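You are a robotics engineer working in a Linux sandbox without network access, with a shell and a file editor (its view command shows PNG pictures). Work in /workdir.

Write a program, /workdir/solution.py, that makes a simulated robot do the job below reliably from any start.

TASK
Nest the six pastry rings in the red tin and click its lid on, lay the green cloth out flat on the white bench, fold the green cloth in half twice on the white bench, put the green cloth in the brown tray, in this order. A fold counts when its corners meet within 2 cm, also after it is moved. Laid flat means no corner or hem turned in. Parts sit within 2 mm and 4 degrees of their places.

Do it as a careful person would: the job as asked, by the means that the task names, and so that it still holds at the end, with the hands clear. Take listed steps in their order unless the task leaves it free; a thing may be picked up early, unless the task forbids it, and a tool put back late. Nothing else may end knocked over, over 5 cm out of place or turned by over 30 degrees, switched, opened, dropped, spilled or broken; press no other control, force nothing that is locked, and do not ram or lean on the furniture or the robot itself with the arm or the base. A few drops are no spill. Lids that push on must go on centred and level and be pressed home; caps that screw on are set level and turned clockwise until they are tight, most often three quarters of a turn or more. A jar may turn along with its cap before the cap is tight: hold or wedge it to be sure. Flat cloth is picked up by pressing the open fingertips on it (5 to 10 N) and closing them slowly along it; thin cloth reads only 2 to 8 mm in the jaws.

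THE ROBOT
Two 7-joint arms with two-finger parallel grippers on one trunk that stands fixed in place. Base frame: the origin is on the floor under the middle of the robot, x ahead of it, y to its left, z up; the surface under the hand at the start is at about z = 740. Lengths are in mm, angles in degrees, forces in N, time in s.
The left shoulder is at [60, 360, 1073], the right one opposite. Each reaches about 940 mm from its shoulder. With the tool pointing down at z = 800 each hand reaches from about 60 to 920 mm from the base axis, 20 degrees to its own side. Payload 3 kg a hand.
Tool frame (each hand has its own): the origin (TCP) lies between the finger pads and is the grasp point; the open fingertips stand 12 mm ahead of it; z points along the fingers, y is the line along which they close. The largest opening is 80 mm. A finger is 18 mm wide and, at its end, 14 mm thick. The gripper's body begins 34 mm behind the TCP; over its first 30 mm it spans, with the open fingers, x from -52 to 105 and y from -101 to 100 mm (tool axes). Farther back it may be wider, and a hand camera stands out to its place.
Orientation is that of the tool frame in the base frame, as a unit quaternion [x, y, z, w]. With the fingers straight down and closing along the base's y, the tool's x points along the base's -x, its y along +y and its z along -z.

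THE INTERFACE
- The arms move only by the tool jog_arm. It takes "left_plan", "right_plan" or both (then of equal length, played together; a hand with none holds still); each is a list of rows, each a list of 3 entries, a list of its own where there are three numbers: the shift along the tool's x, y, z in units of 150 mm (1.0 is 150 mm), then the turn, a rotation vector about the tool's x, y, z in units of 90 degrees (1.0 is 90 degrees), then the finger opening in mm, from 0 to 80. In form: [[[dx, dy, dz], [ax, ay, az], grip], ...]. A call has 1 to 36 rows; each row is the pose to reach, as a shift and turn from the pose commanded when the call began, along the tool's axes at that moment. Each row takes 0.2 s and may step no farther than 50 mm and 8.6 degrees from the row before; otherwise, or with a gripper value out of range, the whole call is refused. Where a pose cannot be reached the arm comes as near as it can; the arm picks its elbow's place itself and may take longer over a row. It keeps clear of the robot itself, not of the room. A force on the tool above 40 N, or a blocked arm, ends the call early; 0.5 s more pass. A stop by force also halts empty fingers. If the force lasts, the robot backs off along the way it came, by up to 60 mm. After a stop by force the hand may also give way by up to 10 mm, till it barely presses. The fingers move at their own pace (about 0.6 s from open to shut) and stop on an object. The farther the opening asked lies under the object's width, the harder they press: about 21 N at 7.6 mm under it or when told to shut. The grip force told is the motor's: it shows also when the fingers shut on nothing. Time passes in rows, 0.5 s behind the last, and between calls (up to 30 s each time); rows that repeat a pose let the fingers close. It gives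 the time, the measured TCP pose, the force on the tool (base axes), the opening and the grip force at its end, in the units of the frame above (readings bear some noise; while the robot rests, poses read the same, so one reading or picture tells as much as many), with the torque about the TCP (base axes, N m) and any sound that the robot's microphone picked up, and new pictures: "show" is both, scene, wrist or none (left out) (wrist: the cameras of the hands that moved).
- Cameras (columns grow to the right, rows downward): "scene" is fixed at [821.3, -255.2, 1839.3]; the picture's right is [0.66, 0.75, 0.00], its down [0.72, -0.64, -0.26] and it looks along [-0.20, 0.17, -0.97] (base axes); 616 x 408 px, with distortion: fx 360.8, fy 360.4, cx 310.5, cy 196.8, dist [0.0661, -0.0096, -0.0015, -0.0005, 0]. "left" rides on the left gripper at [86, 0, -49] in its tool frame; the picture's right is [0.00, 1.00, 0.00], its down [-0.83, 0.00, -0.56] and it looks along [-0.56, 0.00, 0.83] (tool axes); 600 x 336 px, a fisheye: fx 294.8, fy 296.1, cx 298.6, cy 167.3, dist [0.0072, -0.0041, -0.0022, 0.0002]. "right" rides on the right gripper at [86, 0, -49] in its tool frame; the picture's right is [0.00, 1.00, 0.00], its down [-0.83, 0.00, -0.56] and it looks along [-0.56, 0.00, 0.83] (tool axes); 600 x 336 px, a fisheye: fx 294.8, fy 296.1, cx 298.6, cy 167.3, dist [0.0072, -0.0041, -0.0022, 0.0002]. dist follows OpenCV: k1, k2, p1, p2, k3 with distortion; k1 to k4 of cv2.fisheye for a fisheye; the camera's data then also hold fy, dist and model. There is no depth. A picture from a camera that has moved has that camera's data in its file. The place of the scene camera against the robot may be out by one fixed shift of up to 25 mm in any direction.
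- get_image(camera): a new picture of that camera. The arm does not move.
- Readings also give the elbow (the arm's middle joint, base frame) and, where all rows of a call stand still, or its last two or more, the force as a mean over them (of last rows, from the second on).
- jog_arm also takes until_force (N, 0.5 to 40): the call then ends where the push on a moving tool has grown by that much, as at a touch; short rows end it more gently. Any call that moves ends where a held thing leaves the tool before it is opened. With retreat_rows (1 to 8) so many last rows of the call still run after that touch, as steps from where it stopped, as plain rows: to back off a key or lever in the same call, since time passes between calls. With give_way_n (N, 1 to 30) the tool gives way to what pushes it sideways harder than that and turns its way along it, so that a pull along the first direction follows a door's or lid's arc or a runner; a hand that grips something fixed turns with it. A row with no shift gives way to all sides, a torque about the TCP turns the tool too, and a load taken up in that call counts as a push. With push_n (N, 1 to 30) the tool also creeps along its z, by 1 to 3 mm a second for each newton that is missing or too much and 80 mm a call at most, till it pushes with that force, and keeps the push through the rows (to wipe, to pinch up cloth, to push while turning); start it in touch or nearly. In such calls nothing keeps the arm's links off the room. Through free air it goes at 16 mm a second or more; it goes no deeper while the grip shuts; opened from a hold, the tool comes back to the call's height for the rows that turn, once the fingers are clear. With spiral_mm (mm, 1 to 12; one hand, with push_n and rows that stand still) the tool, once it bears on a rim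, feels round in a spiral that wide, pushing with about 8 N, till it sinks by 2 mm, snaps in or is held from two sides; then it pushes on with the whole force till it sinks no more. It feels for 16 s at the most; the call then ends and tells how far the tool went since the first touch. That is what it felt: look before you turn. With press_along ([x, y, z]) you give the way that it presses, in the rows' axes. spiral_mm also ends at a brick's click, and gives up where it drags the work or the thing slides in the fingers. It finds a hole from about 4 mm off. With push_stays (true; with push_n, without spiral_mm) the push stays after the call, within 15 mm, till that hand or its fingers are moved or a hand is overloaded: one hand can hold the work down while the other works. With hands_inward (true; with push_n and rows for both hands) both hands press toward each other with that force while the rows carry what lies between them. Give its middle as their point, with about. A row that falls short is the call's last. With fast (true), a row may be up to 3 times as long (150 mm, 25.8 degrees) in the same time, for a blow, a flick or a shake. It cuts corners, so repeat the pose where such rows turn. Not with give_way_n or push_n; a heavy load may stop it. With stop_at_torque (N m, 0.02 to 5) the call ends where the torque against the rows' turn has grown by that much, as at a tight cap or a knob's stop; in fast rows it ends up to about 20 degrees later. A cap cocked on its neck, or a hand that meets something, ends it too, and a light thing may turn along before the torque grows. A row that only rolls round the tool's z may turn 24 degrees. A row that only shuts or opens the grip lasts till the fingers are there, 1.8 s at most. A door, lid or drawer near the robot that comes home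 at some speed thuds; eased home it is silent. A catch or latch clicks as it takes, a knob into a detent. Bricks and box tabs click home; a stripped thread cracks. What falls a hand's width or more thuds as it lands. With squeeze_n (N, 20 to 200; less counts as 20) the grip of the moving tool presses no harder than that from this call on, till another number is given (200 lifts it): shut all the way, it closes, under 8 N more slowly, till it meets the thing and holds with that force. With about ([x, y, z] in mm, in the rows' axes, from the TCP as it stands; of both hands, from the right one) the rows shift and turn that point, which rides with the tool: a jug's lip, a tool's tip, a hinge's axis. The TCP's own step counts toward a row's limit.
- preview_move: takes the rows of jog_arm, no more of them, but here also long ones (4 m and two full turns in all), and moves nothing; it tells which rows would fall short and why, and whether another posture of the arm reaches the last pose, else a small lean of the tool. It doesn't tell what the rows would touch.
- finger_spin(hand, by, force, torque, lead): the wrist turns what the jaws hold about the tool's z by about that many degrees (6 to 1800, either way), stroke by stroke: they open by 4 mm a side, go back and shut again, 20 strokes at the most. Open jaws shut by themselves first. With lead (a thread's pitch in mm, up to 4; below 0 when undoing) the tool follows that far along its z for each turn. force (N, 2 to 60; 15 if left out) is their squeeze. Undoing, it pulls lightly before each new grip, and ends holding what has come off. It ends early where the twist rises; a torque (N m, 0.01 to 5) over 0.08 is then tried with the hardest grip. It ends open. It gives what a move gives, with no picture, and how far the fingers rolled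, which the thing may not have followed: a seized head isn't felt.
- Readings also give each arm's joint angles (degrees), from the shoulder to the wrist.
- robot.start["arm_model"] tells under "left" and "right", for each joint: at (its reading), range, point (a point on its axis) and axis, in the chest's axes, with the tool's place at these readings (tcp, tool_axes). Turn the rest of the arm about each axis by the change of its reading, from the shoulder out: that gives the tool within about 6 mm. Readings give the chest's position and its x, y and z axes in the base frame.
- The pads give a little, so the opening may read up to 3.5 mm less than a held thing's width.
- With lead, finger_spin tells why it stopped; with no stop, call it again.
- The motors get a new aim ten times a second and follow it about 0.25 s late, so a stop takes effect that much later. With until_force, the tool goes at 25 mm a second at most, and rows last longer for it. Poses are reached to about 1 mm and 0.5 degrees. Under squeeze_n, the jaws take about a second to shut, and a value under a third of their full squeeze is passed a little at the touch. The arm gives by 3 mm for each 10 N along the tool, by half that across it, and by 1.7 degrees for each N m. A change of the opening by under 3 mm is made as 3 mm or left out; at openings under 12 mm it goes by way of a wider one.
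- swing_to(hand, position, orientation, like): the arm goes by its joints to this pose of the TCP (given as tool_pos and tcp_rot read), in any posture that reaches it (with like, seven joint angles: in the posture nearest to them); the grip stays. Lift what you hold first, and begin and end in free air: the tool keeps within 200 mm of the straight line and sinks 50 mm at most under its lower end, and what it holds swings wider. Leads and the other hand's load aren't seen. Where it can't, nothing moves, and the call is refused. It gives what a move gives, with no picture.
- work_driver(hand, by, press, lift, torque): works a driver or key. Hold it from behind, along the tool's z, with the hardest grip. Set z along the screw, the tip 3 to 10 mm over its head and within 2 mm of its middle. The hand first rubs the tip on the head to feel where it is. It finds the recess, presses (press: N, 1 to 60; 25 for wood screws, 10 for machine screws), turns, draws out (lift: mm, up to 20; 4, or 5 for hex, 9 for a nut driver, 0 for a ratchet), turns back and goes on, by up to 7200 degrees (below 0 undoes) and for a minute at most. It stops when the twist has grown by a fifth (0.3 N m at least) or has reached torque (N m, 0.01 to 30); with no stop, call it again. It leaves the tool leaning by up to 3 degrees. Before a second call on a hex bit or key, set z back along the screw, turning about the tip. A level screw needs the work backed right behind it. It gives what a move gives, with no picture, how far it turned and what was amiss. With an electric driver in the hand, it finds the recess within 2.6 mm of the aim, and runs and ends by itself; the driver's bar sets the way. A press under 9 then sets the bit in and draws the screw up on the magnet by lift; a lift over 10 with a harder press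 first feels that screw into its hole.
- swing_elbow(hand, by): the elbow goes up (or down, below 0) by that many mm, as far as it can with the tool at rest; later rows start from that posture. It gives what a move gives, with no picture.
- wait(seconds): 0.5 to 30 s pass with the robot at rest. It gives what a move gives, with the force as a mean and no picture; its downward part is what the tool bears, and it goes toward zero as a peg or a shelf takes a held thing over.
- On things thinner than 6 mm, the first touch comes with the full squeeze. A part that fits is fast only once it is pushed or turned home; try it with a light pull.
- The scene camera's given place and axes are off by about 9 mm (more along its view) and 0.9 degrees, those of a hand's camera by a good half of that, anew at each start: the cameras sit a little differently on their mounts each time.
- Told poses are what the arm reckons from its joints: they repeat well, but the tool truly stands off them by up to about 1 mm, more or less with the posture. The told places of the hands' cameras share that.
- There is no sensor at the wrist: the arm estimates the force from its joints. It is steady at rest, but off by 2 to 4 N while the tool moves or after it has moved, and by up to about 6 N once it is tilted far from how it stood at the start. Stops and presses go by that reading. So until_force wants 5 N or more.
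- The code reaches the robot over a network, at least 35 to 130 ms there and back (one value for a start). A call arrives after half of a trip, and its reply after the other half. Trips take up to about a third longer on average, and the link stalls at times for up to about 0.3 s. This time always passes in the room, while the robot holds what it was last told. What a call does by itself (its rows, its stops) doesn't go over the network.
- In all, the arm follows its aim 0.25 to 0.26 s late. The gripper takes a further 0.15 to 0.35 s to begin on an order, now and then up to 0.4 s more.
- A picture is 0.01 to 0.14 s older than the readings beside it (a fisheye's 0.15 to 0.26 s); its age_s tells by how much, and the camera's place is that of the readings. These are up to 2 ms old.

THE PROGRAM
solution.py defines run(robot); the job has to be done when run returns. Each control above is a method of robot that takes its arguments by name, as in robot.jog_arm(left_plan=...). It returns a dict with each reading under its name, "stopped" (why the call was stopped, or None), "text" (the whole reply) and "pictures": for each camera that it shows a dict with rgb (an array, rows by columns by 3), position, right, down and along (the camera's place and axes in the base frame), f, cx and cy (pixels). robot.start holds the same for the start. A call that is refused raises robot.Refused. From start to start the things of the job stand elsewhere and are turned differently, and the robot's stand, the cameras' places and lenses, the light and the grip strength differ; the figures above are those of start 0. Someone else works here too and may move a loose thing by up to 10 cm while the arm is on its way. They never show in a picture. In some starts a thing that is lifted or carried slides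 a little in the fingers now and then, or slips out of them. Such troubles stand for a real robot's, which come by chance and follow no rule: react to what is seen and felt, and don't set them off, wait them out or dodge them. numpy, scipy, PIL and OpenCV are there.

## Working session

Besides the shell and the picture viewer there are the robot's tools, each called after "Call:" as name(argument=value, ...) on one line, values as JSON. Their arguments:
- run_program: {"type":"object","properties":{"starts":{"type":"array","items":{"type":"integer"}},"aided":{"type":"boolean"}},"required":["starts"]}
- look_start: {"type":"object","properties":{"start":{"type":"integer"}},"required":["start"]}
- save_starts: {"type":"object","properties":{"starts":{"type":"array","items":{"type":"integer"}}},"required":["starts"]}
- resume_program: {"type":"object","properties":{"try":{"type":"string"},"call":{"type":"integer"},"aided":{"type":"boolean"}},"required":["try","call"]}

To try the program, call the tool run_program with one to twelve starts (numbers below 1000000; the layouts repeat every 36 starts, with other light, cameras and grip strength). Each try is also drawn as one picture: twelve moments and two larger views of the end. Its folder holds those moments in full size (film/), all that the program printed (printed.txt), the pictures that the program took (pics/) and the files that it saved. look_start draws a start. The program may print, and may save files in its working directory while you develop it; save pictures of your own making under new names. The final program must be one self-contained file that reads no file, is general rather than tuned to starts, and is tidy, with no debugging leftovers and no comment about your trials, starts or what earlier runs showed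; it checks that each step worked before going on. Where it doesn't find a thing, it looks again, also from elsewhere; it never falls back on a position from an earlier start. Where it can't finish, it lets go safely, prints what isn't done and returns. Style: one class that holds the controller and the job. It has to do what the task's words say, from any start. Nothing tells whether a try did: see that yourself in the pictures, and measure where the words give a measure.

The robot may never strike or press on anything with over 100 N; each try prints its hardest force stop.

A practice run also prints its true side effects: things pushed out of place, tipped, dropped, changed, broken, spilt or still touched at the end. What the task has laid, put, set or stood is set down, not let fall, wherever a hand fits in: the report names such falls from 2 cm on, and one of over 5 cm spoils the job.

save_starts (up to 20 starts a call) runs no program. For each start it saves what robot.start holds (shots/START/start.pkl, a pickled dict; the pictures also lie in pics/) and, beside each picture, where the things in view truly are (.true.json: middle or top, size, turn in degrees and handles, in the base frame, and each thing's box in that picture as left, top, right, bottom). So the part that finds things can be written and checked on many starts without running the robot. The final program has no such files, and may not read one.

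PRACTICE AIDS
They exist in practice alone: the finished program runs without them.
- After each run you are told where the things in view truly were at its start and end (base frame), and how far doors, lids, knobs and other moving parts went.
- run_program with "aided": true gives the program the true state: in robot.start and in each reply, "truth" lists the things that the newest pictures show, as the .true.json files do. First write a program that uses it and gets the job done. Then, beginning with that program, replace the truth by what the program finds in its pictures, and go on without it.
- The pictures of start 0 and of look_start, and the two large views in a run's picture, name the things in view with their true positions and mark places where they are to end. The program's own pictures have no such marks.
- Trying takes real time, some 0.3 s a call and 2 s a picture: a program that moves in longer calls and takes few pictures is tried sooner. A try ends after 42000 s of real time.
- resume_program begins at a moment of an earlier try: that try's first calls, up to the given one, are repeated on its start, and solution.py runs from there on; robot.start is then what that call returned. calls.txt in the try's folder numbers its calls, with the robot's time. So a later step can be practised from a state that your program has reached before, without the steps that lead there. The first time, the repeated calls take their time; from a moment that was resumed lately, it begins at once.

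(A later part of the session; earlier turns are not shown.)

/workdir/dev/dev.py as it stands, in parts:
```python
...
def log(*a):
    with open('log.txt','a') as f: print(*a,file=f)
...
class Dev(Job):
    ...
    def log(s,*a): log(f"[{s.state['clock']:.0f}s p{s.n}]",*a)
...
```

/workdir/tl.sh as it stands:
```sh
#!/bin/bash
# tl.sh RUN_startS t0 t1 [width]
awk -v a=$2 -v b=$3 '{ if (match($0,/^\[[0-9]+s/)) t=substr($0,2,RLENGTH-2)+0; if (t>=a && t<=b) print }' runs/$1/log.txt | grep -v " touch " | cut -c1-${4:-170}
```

```bash
cd /workdir; cat dev/kin.py
```

```text
import numpy as np
from scipy.spatial.transform import Rotation as Rot
def axis_turn(a, t):
    K=np.array([[0,-a[2],a[1]],[a[2],0,-a[0]],[-a[1],a[0],0]])
    return np.eye(3)+np.sin(t)*K+(1-np.cos(t))*K@K
class Kin:
    def __init__(s,start,h):
        m=start['arm_model'][h]
        s.at=np.array(m['at']); s.lo,s.hi=np.array(m['range']).T
        c=np.array(start['chest position'])
        s.pt=np.array(m['point'])+c; s.ax=np.array(m['axis']); s.ax/=np.linalg.norm(s.ax,axis=1)[:,None]
        s.tcp=np.array(m['tcp'])+c; s.R=np.array(m['tool_axes']).T
    def fk(s,q):
        R=np.eye(3); t=np.zeros(3); P=[];A=[]
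        for p,a,d in zip(s.pt,s.ax,np.radians(q-s.at)):
            P.append(R@p+t); A.append(R@a)
            M=axis_turn(a,d); t=t+R@(p-M@p); R=R@M
        return R@s.tcp+t,R@s.R,np.array(P),np.array(A)
    def ik(s,p,R,q,n=60,margin=4):
        q=np.array(q,float)
        for i in range(n):
            tp,tR,P,A=s.fk(q)
            e=np.r_[(p-tp)/300,Rot.from_matrix(R@tR.T).as_rotvec()]
            if np.abs(e).max()<5e-4: break
            J=np.vstack([np.cross(A,tp-P).T/300,A.T])
            dq=J.T@np.linalg.solve(J@J.T+2e-3*np.eye(6),e)
            dq*=min(1,0.3/np.abs(dq).max())
            q=np.clip(q+np.degrees(dq),s.lo+margin,s.hi-margin)
        return q,np.linalg.norm(e[:3])*300,np.degrees(np.linalg.norm(e[3:]))
```

```bash
cd /workdir; cat dev/mock.py; cat /tmp/m9.py; cat dev/cd.py; cat dev/h0.py dev/n0.py dev/n1.py
```

```text
# crude dry run of the cloth motions: perfect arm, no pictures
import sys,types,numpy as np,pickle
src=open('/workdir/solution.py').read(); import os; os.chdir('/tmp'); exec(src)
class R:
    class Refused(Exception): pass
    def __init__(s): s.start=pickle.load(open('/workdir/shots/10/start.pkl','rb')); s.st=dict(s.start); s.short=0; s.bad=[]
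    def jog_arm(s,fast=False,**k):
        st=dict(s.st); n=0
        for h in HANDS:
            rows=k.get(h+'_plan')
            if not rows: continue
            n=len(rows); assert 1<=n<=36,n
            a=np.array([[0]*6]+[[*r[0],*r[1]] for r in rows],float); d=np.diff(a,axis=0); m=3 if fast else 1
            assert np.linalg.norm(d[:,:3],axis=1).max()*150<=50*m+.01,('long row',np.linalg.norm(d[:,:3],axis=1).max()*150)
            rr=Rotation.from_rotvec(a[:,3:]*90,degrees=True); assert np.degrees((rr[:-1].inv()*rr[1:]).magnitude()).max()<=8.6*m,('turn',np.degrees((rr[:-1].inv()*rr[1:]).magnitude()))
            A=Rotation.from_quat(st[h+'_tcp_rot']); p0=np.array(st[h+'_tool_pos']); y0=Dev.me.pose(h)[3]
            for i in range(1,n+1):
                p=p0+A.apply(a[i,:3]*150); B=A*rr[i]; e=Rotation.from_matrix(B.as_matrix()@DOWN).as_euler('ZYX',degrees=True); y0+=wrap(e[0]-y0)
                sl=Dev.me.slack(h,np.r_[p,y0,e[1:]])
                if sl<-2: s.short=min(s.short,sl); s.bad.append((round(sl),h,p.round().tolist(),round(y0),e[1:].round().tolist()))
            st[h+'_tool_pos']=p.tolist(); st[h+'_tcp_rot']=B.as_quat().tolist(); st[h+'_finger_gap']=max(rows[-1][2],2.4)
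            q=list(st[h+'_joint angles']); q[6]=SIDE[h]*(y0-Dev.me.bearing(h,p)); st[h+'_joint angles']=q
        st['clock']+=n*.2+.6; st['stopped']=None; st['text']=''; s.st=st; return st
def job(near,by):
    s=Dev(R()); s.near_edge=near; s.left_edge=by+610; s.places={'tin':np.array([730,by+530,740.])}
    c=np.array([near+200,by-400.]); s.tray=SimpleNamespace(middle=c,axis=0.,corners=c+np.array([[-160,-125],[160,-125],[160,125],[-160,125.]]))
    s.work=s.cloth=np.array([max(near+190,600),max(by+30,0)],float); s.shoot=lambda h:SimpleNamespace(hand=h); s.scene=lambda:None; globals()['has_moved']=lambda *a:False
    return s
def rect(mid,L=490,B=350,ang=90):
    m=np.zeros(MAP_SHAPE,np.uint8); a,b=direction(ang),direction(ang+90)
    cv2.fillPoly(m,[to_cells(np.array([mid+i*a*L/2+j*b*B/2 for i,j in((1,1),(-1,1),(-1,-1),(1,-1))])).round().astype(np.int32)],1); return border(m)
exec(open('/workdir/dev/mock.py').read())
def rep(s,name,f):
    t=s.state['clock']; s.robot.bad=[]
    try: r=f()
    except Failed as e: name+=' FAILED '+str(e); r=None
    print('  ',name,f"{s.state['clock']-t:.0f}s",len(s.robot.bad),min(s.robot.bad) if s.robot.bad else '')
    for h in HANDS: s.grip[h]=80.; s.park(h)
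    return r
for near,by in ((220,-110),(370,-10),(420,-10),(470,-10)):
    s=job(near,by); s.work=s.cloth=np.array([np.clip(near+220,600,660),max(by+30,0)],float); s.places['tin'][1]=by+550
    for h in HANDS: s.park(h)
    pts=rect(np.array([s.work[0],60.]),ang=88)
    for e in long_edges(pts):
        for over in (False,True): rep(s,f'{near} way {e.way} over {over} can {s.can_take(e)}',lambda:s.lay_by_edge(e,pts,over))
def own(s):
    c=s.T.get('cloth')
    if not c: return ''
    o=np.array(c['own_corners']); d=np.linalg.norm(o[:,None]-o,axis=2); n=np.sort(d,axis=1)
    return f"own {[[int(round(v)) for v in p] for p in o]} nn {n[:,1].max():.0f} all {d.max():.0f} open {c['lies_open']} top {c['top_z']:.0f}".replace(', ',',')
def mapimg(s,shot,points=None):
    rgb=pickle.load(open(f'p{shot.n:03d}_{shot.hand}.pkl','rb'))[0]['rgb']
    im=map_of(shot,np.ascontiguousarray(rgb[...,::-1]))
    if points is not None:
        for c in find_corners(points): cv2.circle(im,tuple(int(v) for v in to_cells(c.tip)),4,(0,255,255),1)
    for p in (s.T.get('cloth') or {}).get('own_corners',[]): cv2.drawMarker(im,tuple(int(v) for v in to_cells(p)),(0,0,255),cv2.MARKER_CROSS,5,1)
    cv2.imwrite(f'm{shot.n:03d}.jpg',im[:400,130:650][::-1,::-1])
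_shoot=Dev.shoot
def shoot(s,hand):
    s.last=_shoot(s,hand); return s.last
Dev.shoot=shoot
def rs(r): return f"mid {r.middle} ax {r.axis:.0f} L {r.lengths} B {r.breadths} rough {r.rough:.0f} blunt {r.blunt:.0f}"
def see_show(s,a,r):
    r=r[0]
    mapimg(s,s.last,r)
    if r is None: return 'none'
    return f"area {area(r)/1e3:.0f} "+' '.join(f"({c.tip[0]:.0f},{c.tip[1]:.0f} a{c.angle:.0f} b{c.blunt:.0f})" for c in find_corners(r))+'\n      '+rs(fit_rectangle(r))+'\n      '+own(s)
traced('cloth_outline',see_show)
def G(s): return f"gaps {s.gap(LEFT)} {s.gap(RIGHT)}"
def F(s,h): return np.array(s.state[h+'_contact_force'])
_jog=Dev.jog
def jog(s,plans,**o):
    _jog(s,plans,**o)
    if 'push_n' in o and 'press_along' not in o and list(plans.values())[0][-1][2]==0: s.log('pinch',*[f"{x} {s.pose(x)} Fz {F(s,x)[2]:.0f} gap {s.gap(x)}" for x in plans])
Dev.jog=jog
traced('stretch',lambda s,a,r:f"{r:.0f} {G(s)} F {F(s,LEFT)} {F(s,RIGHT)}")
traced('trail',lambda s,a,r:f"{a[1]:.0f} gap {s.gap(a[0])}")
traced('lay',lambda s,a,r:f"{G(s)} {s.pose(LEFT)} {s.pose(RIGHT)}")
traced('slide_tin',lambda s,a,r:f"{s.places['tin']}")
traced('find_tray',lambda s,a,r:rs(s.tray)+f" true {s.T.get('brown tray',{}).get('centre')}")
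traced('make_room',lambda s,a,r:f"work {s.work} near {s.near_edge:.0f} left {s.left_edge:.0f}")
traced('choose_edge',lambda s,a,r:'none' if r[0] is None else f"{r[0].corners[LEFT].tip} {r[0].corners[RIGHT].tip} way {r[0].way} flaw {r[0].flaw:.0f} {'OVER' if r[1] else ''}")
traced('open_corner',lambda s,a,r:f'{a[0].tip} {a[0].size:.0f}')
for _n in ('put_down','lay_by_diagonal','lay_by_edge','take_anywhere','fold_over','stow','slide_tray','spread'): traced(_n)
_seam=seam_contrast
def seam_contrast(shot,start,along):
    r=_seam(shot,start,along); log(f'   seam p{shot.n} {start} {heading(along):.0f} {r:.3f}'); return r
MOUNTS={27:([4.58,-3.06,6.69,.52,-.66,.04,.32],[-2.85,-2.75,8.06,-.21,.23,-.01,.33]),11:([.93,1.96,-12.39,-.07,.4,-.62,.09],[4.05,3.38,.16,-.43,.86,.04,.12])}
def resumed(robot,st=None,mount=None):
    s=Dev(robot); s.scene()
    s.mount={h:np.array(m,float) for h,m in zip(HANDS,mount or MOUNTS[st])}
    for h in HANDS: s.grip[h]=80. if s.gap(h)>12 else 0.
    b=s.T['white bench']['top']; s.near_edge=b[0]-340; s.left_edge=b[1]+610
    t=s.T.get('tin') or s.T['lid']; s.places={'tin':np.r_[t['centre'][:2],BENCH_Z]}; s.places['lid']=s.places['tin']; s.nested=[*RINGS,'lid']
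    c=np.array(s.T['brown tray']['centre'][:2] if 'brown tray' in s.T else s.T['shift tray']['top'][:2]); s.tray_home=(np.array([b[0]-140,b[1]-400.]),0.)
    s.tray=SimpleNamespace(middle=c,axis=0.,corners=c+np.array([[-160,-125],[160,-125],[160,125],[-160,125.]]))
    s.work=np.array([max(s.near_edge+190,600),max(b[1]+30,0)],float); s.tin_home=np.array([s.near_edge+200,b[1]+250.]); s.cloth=np.array(s.T['cloth']['centre'][:2])
    return s
_carry=Job.move_pair
def move_pair(s,*a,**k):
    r=_carry(s,*a,**k)
    if getattr(s,'verbose',0): s.scene(); s.log('  carry',np.array(a[-1][:5]),G(s),own(s))
    return r
Job.move_pair=move_pair
def J(s): return ' '.join(str([int(q) for q in s.state[h+'_joint angles']]).replace(' ','') for h in HANDS)
_init=Dev.__init__
def init(s,robot): _init(s,robot); Dev.me=s; s.stroke=8.; s.peel=12.; s.k1=(29.,54.); s.scoop_pitch=11.
Dev.__init__=init
def rel(s,line):
    o=oc(s); f=direction(line-90); l=direction(line); d=np.linalg.norm(o[:,None]-o,axis=2)
    return f"(v,u,z) {[[round((q-o[0])[:2]@f),round((q-o[0])[:2]@l),round(q[2])] for q in o]} nn {np.sort(d,axis=1)[:,1].max():.0f} all {d.max():.0f}".replace(', ',',')
def side_views(s,xy,yaws,hand=LEFT):
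    s.grip[hand]=80.
    for yaw in yaws:
        p=pose_at(np.array(xy)-25*direction(yaw),795,yaw); s.look_from(hand,p,z=800)
def oc(s): s.scene(); return np.array(s.T['cloth']['own_corners'])
def dbg(s):
    if getattr(s,'verbose',0): s.scene(); s.log('  at',s.pose(LEFT),s.pose(RIGHT),G(s),own(s))
    if getattr(s,'verbose',0)>1 and s.pose(LEFT)[2]<800: s.shoot(LEFT); s.shoot(RIGHT)
Job.dbg=dbg
_pinch=Job.pinch
def pinch(s,poses,ways=None):
    _pinch(s,poses,ways); s.dbg()
Job.pinch=pinch
def spread_rows(s,hand,openings,pitches,now_pitch,fw,pin):
    here=s.pose(hand); g0=max(s.gap(hand),4); out=[]
    for g,p in zip(openings,pitches):
        q=shifted(turned(here,across(fw),p-now_pitch),pin*fw*(max(g,4)-g0)/2)
        r=s.rows(hand,[q])[0]; r[2]=float(g); out.append(r)
    return out

_see=Job.see_cloth
def see_cloth(s,*a,**k):
    if s.state['clock']>getattr(s,'limit',1500): raise RuntimeError('dev time limit')
    return _see(s,*a,**k)
Job.see_cloth=see_cloth
MOUNTS[10]=[[-2.2, -0.43, -7.26, 0.24, -0.1, -0.14, 0.26], [3.31, -0.51, 7.36, 0.13, 0.21, -0.07, 0.35]]
def shake(s,hands,offsets):
    s.jog({h:s.rows(h,[shifted(s.pose(h),np.array(o,float)) for o in offsets]) for h in hands},fast=True)

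_td=Job.touch_down
def touch_down(s,poses):
    _td(s,poses); s.log('touch',*[f"{h} z {s.pose(h)[2]:.1f} Fz {F(s,h)[2]:.0f}" for h in poses])
Job.touch_down=touch_down
def corner_views(s,tag,hand,tip,yaw0,views):
    s.park(OTHER[hand]); s.grip[hand]=80.; ns=[]
    for dy,tilt,z,d in views:
        yaw=yaw0+dy; m=s.bearing(hand,tip)-SIDE[hand]*45; yaw=m+wrap(yaw-m)
        p=pose_at(tip,z,yaw,tilt); p[:2]-=(tool_axes(p)@CAMERA)[:2]+d*direction(yaw)
        if s.slack(hand,p)<5: ns.append(0); continue
        ns.append(s.look_from(hand,p,z=808).n)
    s.go(hand,s.lean(hand,raised(s.pose(hand),860)))
    s.log('VIEWS',tag,hand,ns,tip,round(yaw0))
def stack(s):
    o=oc(s); d=np.linalg.norm(o[:,None]-o,axis=2); r=o[np.argsort(o[:,2])]
    k=[[round(q[0]-r[0,0]),round(q[1]-r[0,1]),round(q[2]-BENCH_Z)] for q in o]
    return f"{k} at {r[0,:2].round()} nn {np.sort(d,axis=1)[:,1].max():.0f} all {d.max():.0f} top {s.T['cloth']['top_z']-BENCH_Z:.0f}".replace(', ',',')
def I(v): return str(np.round(v).astype(int).tolist()).replace(' ','')
def named(s):
    """L,T near (base, top of fold 1); l,t far"""
    o=oc(s); k=s.names; top=s.T['cloth']['top_z']-BENCH_Z
    L,T,l,t=(o[k[n]] for n in 'LTlt'); Z=np.array([0,0,BENCH_Z])
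    d=np.linalg.norm(o[:,None]-o,axis=2)
    if np.linalg.norm(L-l)>200: return f"L{I(L-Z)} T-L{I(T-L)} l{I(l-Z)} t-l{I(t-l)} nn {max(np.linalg.norm(T-L),np.linalg.norm(t-l)):.0f} top {top:.0f}"
    return f"L{I(L-Z)} T{I(T-L)} t{I(t-L)} l{I(l-L)} all {d.max():.0f} top {top:.0f}"
def name_corners(s):
    o=oc(s); k=lambda d:int(np.argmax(o[:,:2]@np.array(d)))
    s.names=dict(L=k([-1,1]),T=k([-1,-1]),l=k([1,1]),t=k([1,-1]))
def mark(s,*a):
    s.log('MARK',*a)
    if getattr(s,'loud',0): print(f"[{s.state['clock']:.0f}]",*a)
def after(name,f):
    g=getattr(Dev,name)
    def h(s,*a,**k):
        r=g(s,*a,**k)
        if s.T: f(s,a,r)
        return r
    setattr(Dev,name,h)
after('spread',lambda s,a,r:(s.scene(),mark(s,'flat',own(s))))
after('iron',lambda s,a,r:len(a[0])==2 and s.log('  ironed',named(s)))
after('stow',lambda s,a,r:mark(s,'stowed',named(s)))
after('make_room',lambda s,a,r:s.log('MOUNT',[np.round(s.mount[h],2).tolist() for h in HANDS]))
_lf=lies_folded
def lies_folded(p,n):
    r=_lf(p,n); log('   lies_folded',n,r,rs(fit_rectangle(p,snap=0))); return r
def whole(s):
    s.do(); s.scene()
    if s.T: mark(s,'end',stack(s)); print('end',stack(s))
def rec(s,kind,**k):
    """machine-readable record for tuning"""
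    o=(s.T.get('cloth') or {}).get('own_corners')
    true={n:np.array(o[i],float) for n,i in s.names.items()} if o else None
    with open('rec.pkl','ab') as f: pickle.dump(dict(kind=kind,t=s.state['clock'],n=s.n,cycle=s.cycle,true=true,poses={h:s.pose(h) for h in HANDS},gaps=[s.gap(h) for h in HANDS],**k),f)
Dev.cycle=0; Dev.number=-1; Dev.names={}
_ft=Dev.fold_twice
def fold_twice(s,points):
    s.cycle+=1
    if s.T: name_corners(s)
    try: return _ft(s,points)
    except Failed as e: mark(s,'REDO',e); raise
    finally: s.number=-1
Dev.fold_twice=fold_twice
_fo=Dev.fold_over
def fold_over(s,fold,taken,base):
    s.number=fold.number; s.log('plan',fold.number,round(fold.line),round(fold.drawn))
    r=_fo(s,fold,taken,base)
    if s.T: mark(s,f'fold{fold.number+1}',named(s))
    rec(s,'folded',number=fold.number,expected=r,onward=fold.onward); return r
Dev.fold_over=fold_over
_in=Dev.inspect
def inspect(s,points,side,expected=None):
    r=_in(s,points,side,expected); b=breadth_of(r); m=r.mean(axis=0)
    rec(s,'inspect',side=side,expected=expected,mean=m,breadths=b,points=points)
    err=''
    if s.T:
        o=np.array(s.T['cloth']['own_corners']); t=o[[s.names[n] for n in ('LTtl' if side>0 else 'lt')[:len(m)]]]
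        err=f"true {breadth_of(t):.0f} xy {breadth_of(t[:,:2]):.0f} err {I(m-t)}"
    mark(s,'inspect',side,len(m),f"est {np.median(b):.0f} P {np.mean(b<20):.2f}",err); return r
Dev.inspect=inspect
after('follow',lambda s,a,r:rec(s,'follow',number=a[0].number,side=a[3]*a[0].way,stacks=r))
after('pinch',lambda s,a,r:s.number>=0 and (s.log('  pinched',named(s)),rec(s,'pinched',number=s.number)))
after('iron',lambda s,a,r:s.number>=0 and rec(s,'ironed',number=s.number))
after('lift_hands',lambda s,a,r:s.number>=0 and a[-1]==50 and (s.log('  released',named(s)),rec(s,'released',number=s.number)))
def rings_state(s):
    t=s.T.get('tin')
    return ' '.join(f"{n[:2]}{np.linalg.norm(np.array(s.T[n]['centre'][:2])-t['centre'][:2]):.1f}" for n in s.nested if n in s.T) if t else ''
after('fill_tin',lambda s,a,r:(s.scene(),mark(s,'tin',rings_state(s))))
for _n in ('nest_ring','close_tin','find_again','scoop','draw_in'): traced(_n)
def _ft(s,points):
    stacks=[s.inspect(points,side) for side in (1,-1)]
    for number in (0,1):
        expected=s.halve(points,number,*(k.mean(axis=0) for k in stacks))
        points=s.see_cloth(); lies_folded(points,number+1)
        stacks=[s.inspect(points,SIDE[h],t) for h,t in expected.items()]
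        if max(np.median(breadth_of(k)) for k in stacks)>(34 if number else 28): raise Failed('apart')
        if number==0: s.limit=max(s.limit,s.state['clock']+120)
    if s.state['clock']<s.until: raise Failed('more data')
    s.limit=s.state['clock']+250; return points
def run(robot):
    s=Dev(robot); s.until=1350; s.limit=1850; guarded(s,lambda:whole(s))
```

View /workdir/runs/112_start116/film.png

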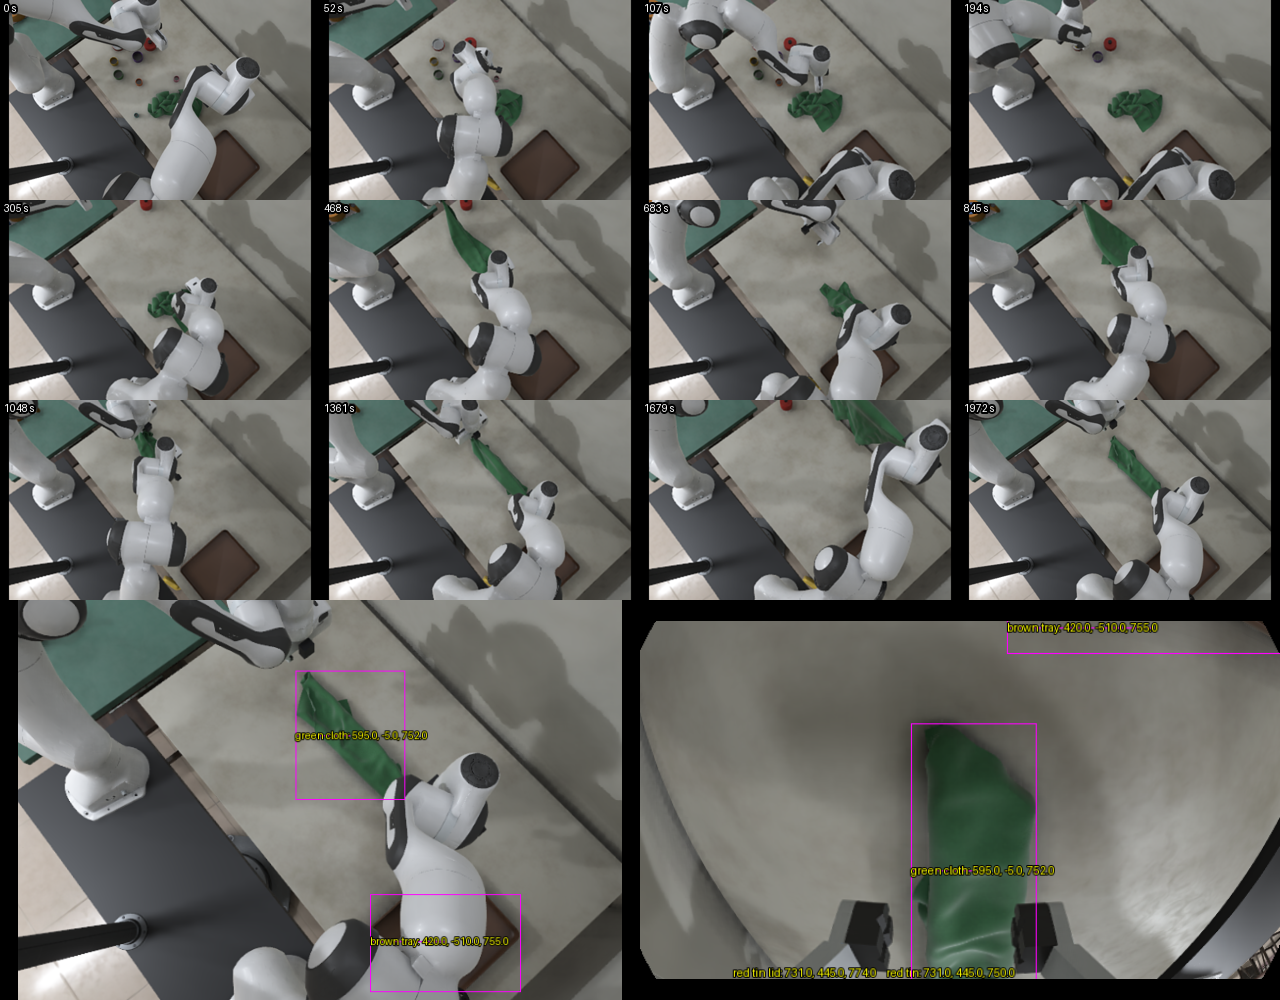

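```bash
cd /workdir; grep -h "make_room" runs/112_start*/log.txt | cut -c1-200; grep -n "def bench_edge" -A28 src/20_cloth_vision.py; cat src/50_room.py; sed -n 250,254p runs/112_start116/calls.txt
```

```text
[328s p55] make_room work [660.   0.] near 470 left 546
[284s p47] make_room work [618.9   0. ] near 399 left 500
[307s p49] make_room work [600.   17.7] near 321 left 598
[282s p46] make_room work [600.   0.] near 322 left 497
[329s p53] make_room work [600.   16.9] near 322 left 595
[300s p46] make_room work [600.   0.] near 272 left 546
[337s p51] make_room work [600.  19.] near 372 left 598
[302s p48] make_room work [641.2   0. ] near 421 left 498
[294s p45] make_room work [600.   17.4] near 320 left 596
[405s p65] make_room work [600.   0.] near 370 left 547
[272s p43] make_room work [642.5  18.3] near 423 left 597
335:def bench_edge(shots, start, outward):
336-    """Where the bench ends, going from a place on it in a direction."""
337-    steps = np.arange(0, 560, CELL)
338-    xy = start + steps[:, None, None] * outward + np.arange(-150, 151, 10)[:, None] * across(outward)
339-    strength = np.zeros(len(steps) - 6)
340-    for shot in shots:
341-        pixels = project(shot, np.dstack([xy, np.full(xy.shape[:2], BENCH_Z)]))
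342-        grey, chroma, seen = (sample(image, pixels) for image in (shot.grey, shot.chroma, shot.visible))
343-        change = (np.abs(grey[6:] - grey[:-6]) + np.abs(chroma[6:] - chroma[:-6])) / (grey[:-6] + 10)
344-        strength = np.maximum(strength, np.median(change * (seen[6:] * seen[:-6] > 0.9), axis=1))
345-    return start + steps[np.argmax(strength > min(0.7 * strength.max(), 0.3))] * outward
346-
347-
348-def detect_tray(shot):
349-    """The rectangle of the tray's rim, or None."""
350-    mask = colour_map([shot], "brown", TRAY_RIM_Z)[0]
351-    _, labels, stats, _ = cv2.connectedComponentsWithStats(cv2.morphologyEx(mask, cv2.MORPH_CLOSE, disc(7)))
352-    for index in 1 + np.argsort(-stats[1:, cv2.CC_STAT_AREA])[:4]:
353-        points = border((labels == index).astype(np.uint8))
354-        if points is not None:
355-            rectangle = fit_rectangle(points, snap=0)
356-            if np.abs([rectangle.lengths - TRAY[0], rectangle.breadths - TRAY[1]]).max() < 22:
357-                rectangle.axis = 45 + wrap(rectangle.axis - 45, 180)
358-                return rectangle
359-    return None

    # ------------------------------------------------------------ making room

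    def slide_tin(self, xy):
        """Takes the closed tin by its knob and shifts it, barely off the bench, without turning it."""
        for _ in range(6):
            hand, foot = self.tin_hand(), self.seat("lid")
            if np.linalg.norm(foot[:2] - xy) < 12:
                return
            self.park(OTHER[hand])
            grasps = [pose_at(foot, foot[2] + hold_height("lid"), self.bearing(hand, foot) + SIDE[hand] * twist, tilt)
                      for tilt in TILTS for twist in sorted(range(-180, 91, 15), key=abs)]
            grasp = max(grasps, key=lambda pose: min(8, self.slack(hand, self.close_view(hand, pose)), self.path_slack(
                hand, [shifted(pose, 50 * UP), pose, np.r_[xy, pose[2:]], np.r_[xy, pose[2] + 50, pose[3:]]])))
            self.grip[hand] = KNOB + 16
            fits = detect_round(self.look_from(hand, self.close_view(hand, grasp)), "lid", foot[2])
            if not fits:
                self.places["lid"] = self.places["tin"]
                self.find_again("lid")
            self.places["tin"] = np.r_[(fits[0].foot if fits else self.places["lid"])[:2], BENCH_Z]
            if fits and np.linalg.norm(fits[0].foot - foot) < 12:
                grasp[:2] = fits[0].foot[:2]
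                with suppress(Failed):
                    self.shift_tin(hand, grasp, xy)
        raise Failed("the tin could not be shifted")

    def shift_tin(self, hand, grasp, xy):
        self.go(hand, shifted(grasp, 45 * UP), shifted(grasp, 20 * UP), speed=150)
        self.grasp(hand, "lid", grasp, self.seat("lid"))
        start = shifted(self.pose(hand), 2 * UP)
        goal = np.r_[xy, start[2:]]
        ease = np.r_[unit(goal - start)[:2], 0.0] * min(6, np.linalg.norm(goal - start) / 8)
        if self.go(hand, start, shifted(start, ease), shifted(start, 3 * ease), shifted(goal, -3 * ease),
                   shifted(goal, -ease), goal, speed=100):
            self.go(hand, shifted(goal, -5 * UP), until_force=6)
        self.places["tin"] = np.r_[self.pose(hand)[:2], BENCH_Z]
        self.release(hand)

    def find_tray(self):
        """Looks for the tray, first where it was last seen."""
        spots = [(x, y) for y in (-420, -200) for x in (560, 420, 700)]
        self.grip[RIGHT] = 80.0
        for xy in ([] if self.tray is None else [self.tray.middle]) + spots:
            for _ in range(2):
                tray = detect_tray(self.look_from(RIGHT, self.view_pose(RIGHT, np.array(xy, float), 440)))
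                if tray is None:
                    break
                if np.linalg.norm(tray.middle - xy) < 70:
                    self.tray = tray
                    return
                xy = tray.middle
        raise Failed("the tray is not found")

    def slide_tray(self, xy, axis):
        """Takes the tray by a long rim and slides it to a place, with its long sides at this heading.

        It turns at the right end of the bench, clear of the cloth.
        """
        self.park(LEFT)
        for _ in range(5):
            self.find_tray()
            start, goal = np.r_[self.tray.middle, self.tray.axis], np.r_[xy, axis]
            if np.linalg.norm(goal[:2] - start[:2]) < 10 and abs(goal[2] - start[2]) < 4:
                return
            right, left = sorted((start, goal), key=lambda place: place[1])
            bend = np.r_[left[0], right[1], left[2]] if left[1] - right[1] > 40 else (start + goal) / 2
            places = [start + share * (bend - start) for share in (0, 0.04, 0.15, 0.36, 0.57, 0.78, 0.95)]
            places += [bend + share * (goal - bend) for share in (0.05, 0.22, 0.43, 0.64, 0.85, 0.96, 1)]
            path = [pose_at(place[:2] + (TRAY[1] / 2 - 1) * across(direction(place[2])), TRAY_RIM_Z + 2, place[2])
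                    for place in places]
            self.grip[RIGHT] = 24.0
            self.travel(RIGHT, shifted(path[0], 24 * UP), z=830, dwell=2)
            if self.go(RIGHT, path[0], until_force=6):
                self.fingers([RIGHT], 0, 0)
                if self.gap(RIGHT) > LEAST_GAP and self.go(RIGHT, *path[1:], speed=100):
                    self.tray.middle = xy
                self.fingers([RIGHT], 16, 16)
            self.go(RIGHT, shifted(self.pose(RIGHT), 50 * UP), speed=150)
        raise Failed("the tray could not be slid")

    def make_room(self):
        """Chooses where on the bench to work on the cloth, and takes the tin out of the way."""
        self.park(LEFT)
        self.find_tray()
        self.tray_home, self.tin_home = (self.tray.middle, self.tray.axis), self.places["tin"][:2]
        self.work = np.array([np.clip(self.near_edge + 220, 600, 660), max(self.tray.corners[:, 1].max() + 305, 0)])
        self.cloth = self.work
        aside = np.array([730, self.left_edge - 55])
        if self.places["tin"][1] < aside[1] - 30 or self.places["tin"][0] < aside[0] - 100:
            self.slide_tin(aside)
250 414.6 s jog_arm
251 419.1 s jog_arm
252 421.1 s jog_arm
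253 422.2 s jog_arm
254 425.5 s jog_arm
```

```bash
cd /workdir; cat > /tmp/e.py <<'E'
import glob,re
T={(220,-110):[8],(270,-60):[13,18,23,26],(270,40):[29],(320,-110):[15,16,20,22],(320,-60):[3],(320,-10):[1,4,5,17,25,27,31],(370,-110):[32],(370,-60):[10,19,24,33],(370,-10):[6,11,28],(420,-110):[7,21,30],(420,-10):[9,12,14,35],(470,-60):[2,34],(470,-10):[0]}
L={l:k for k,v in T.items() for l in v}; n=0
for f in sorted(glob.glob('runs/*/log.txt')):
    m=re.search(r'make_room work .* near (\d+) left (\d+)',open(f).read())
    if m:
        st=int(f.split('start')[1].split('/')[0]); near,by=L[st%36]; n+=1
        if abs(int(m[1])-near)>8 or abs(int(m[2])-by-610)>8: print(f,m[1],near,m[2],by+610)
print(n)
E
python3 /tmp/e.py
./tl.sh 112_start143 560 600 200; echo; ./tl.sh 112_start143 900 975 200; echo;  ./tl.sh 112_start138 640 700 200
```

```text
runs/112_start116/log.txt 399 220 500 500
61
[563s p64] MARK inspect -1 1 est 0 P 1.00 true 0 xy 0 err [[1,-1,-1]]
[563s p64] plan 0 178 175
[588s p66] pinch left [471.3 -89.1 754.7  -2.2  -8.3  -0.3] Fz 11 gap 3.9 right [ 778.5 -105.9  753.   178.1    0.1   -0.1] Fz 10 gap 10.9
[588s p67]   pinched L[458,308,1] T-L[-8,-425,0] l[811,294,6] t-l[-9,-425,-5] nn 425 top 26
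[592s p67]   ! left hand out of reach, approached as far as the arm can: row 10 (row 10: the arm would meet the other arm; short by 12.0 mm and 1.0 degrees)
[592s p67] fold_over FAILED the hands were held up
[592s p67] MARK REDO the hands were held up
[594s p67]   ! left hand out of reach, approached as far as the arm can: row 4 (row 4: the arm would meet the other arm; short by 26.0 mm and 0.0 degrees)
[595s p67] put_down 

[911s p89] pinch left [508.4 -87.8 755.   -0.7  -8.4  -0.4] Fz 11 gap 3.5 right [814.1 -70.1 753.6 179.7   8.3   0.1] Fz 9 gap 3.9
[911s p90]   pinched L[480,312,5] T-L[7,-415,-4] l[833,319,10] t-l[-2,-412,2] nn 415 top 31
[920s p92]   ! left hand out of reach, approached as far as the arm can: row 10 (row 10: the arm would meet the other arm; short by 8.0 mm and 1.0 degrees)
[934s p97]   released L[493,97,5] T-L[5,-134,3] l[844,101,11] t-l[-8,-127,7] nn 134 top 18
[947s p98]   ironed L[491,90,5] T-L[9,-112,5] l[844,100,10] t-l[-10,-92,11] nn 112 top 21
[960s p99]   ironed L[494,85,5] T-L[5,-110,-1] l[846,95,11] t-l[-9,-94,9] nn 110 top 20
[960s p99] fold_over 
[960s p100] MARK fold1 L[494,85,5] T-L[5,-110,-1] l[846,95,11] t-l[-9,-94,9] nn 110 top 20
[962s p100]   ! left hand out of reach, approached as far as the arm can: row 1 (row 1: the arm would meet the other arm; short by 11.0 mm and 0.0 degrees)
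[963s p100]   ! left hand out of reach, approached as far as the arm can: row 1 (row 1: the arm would meet the other arm; short by 25.0 mm and 0.0 degrees)

[644s p72] pinch left [ 478.7 -117.   755.1   -0.5   -8.3   -0.4] Fz 10 gap 2.7 right [ 778.8 -136.2  755.8  179.5   -7.5   -0.1] Fz 11 gap 3.8
[644s p73]   pinched L[460,278,3] T-L[-7,-410,-1] l[810,263,1] t-l[-14,-416,12] nn 416 top 29
[653s p75]   ! left hand out of reach, approached as far as the arm can: row 10 (row 10: the arm would meet the other arm; short by 8.0 mm and 1.0 degrees)
[661s p80]   released L[434,122,4] T-L[27,-125,4] l[785,126,1] t-l[18,-137,17] nn 139 top 24
[674s p81]   ironed L[433,114,4] T-L[30,-124,4] l[787,124,1] t-l[22,-89,15] nn 128 top 18
[687s p82]   ironed L[437,111,3] T-L[25,-124,6] l[789,119,1] t-l[21,-88,9] nn 127 top 18
[687s p82] fold_over 
[687s p83] MARK fold1 L[437,111,3] T-L[25,-124,6] l[789,119,1] t-l[21,-88,9] nn 127 top 18
[688s p83]   ! left hand out of reach, approached as far as the arm can: row 2 (row 2: the arm would meet the other arm; short by 36.0 mm and 0.0 degrees)
[689s p83]   ! left hand out of reach, approached as far as the arm can: row 1 (row 1: the arm would meet the other arm; short by 35.0 mm and 0.0 degrees)
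```

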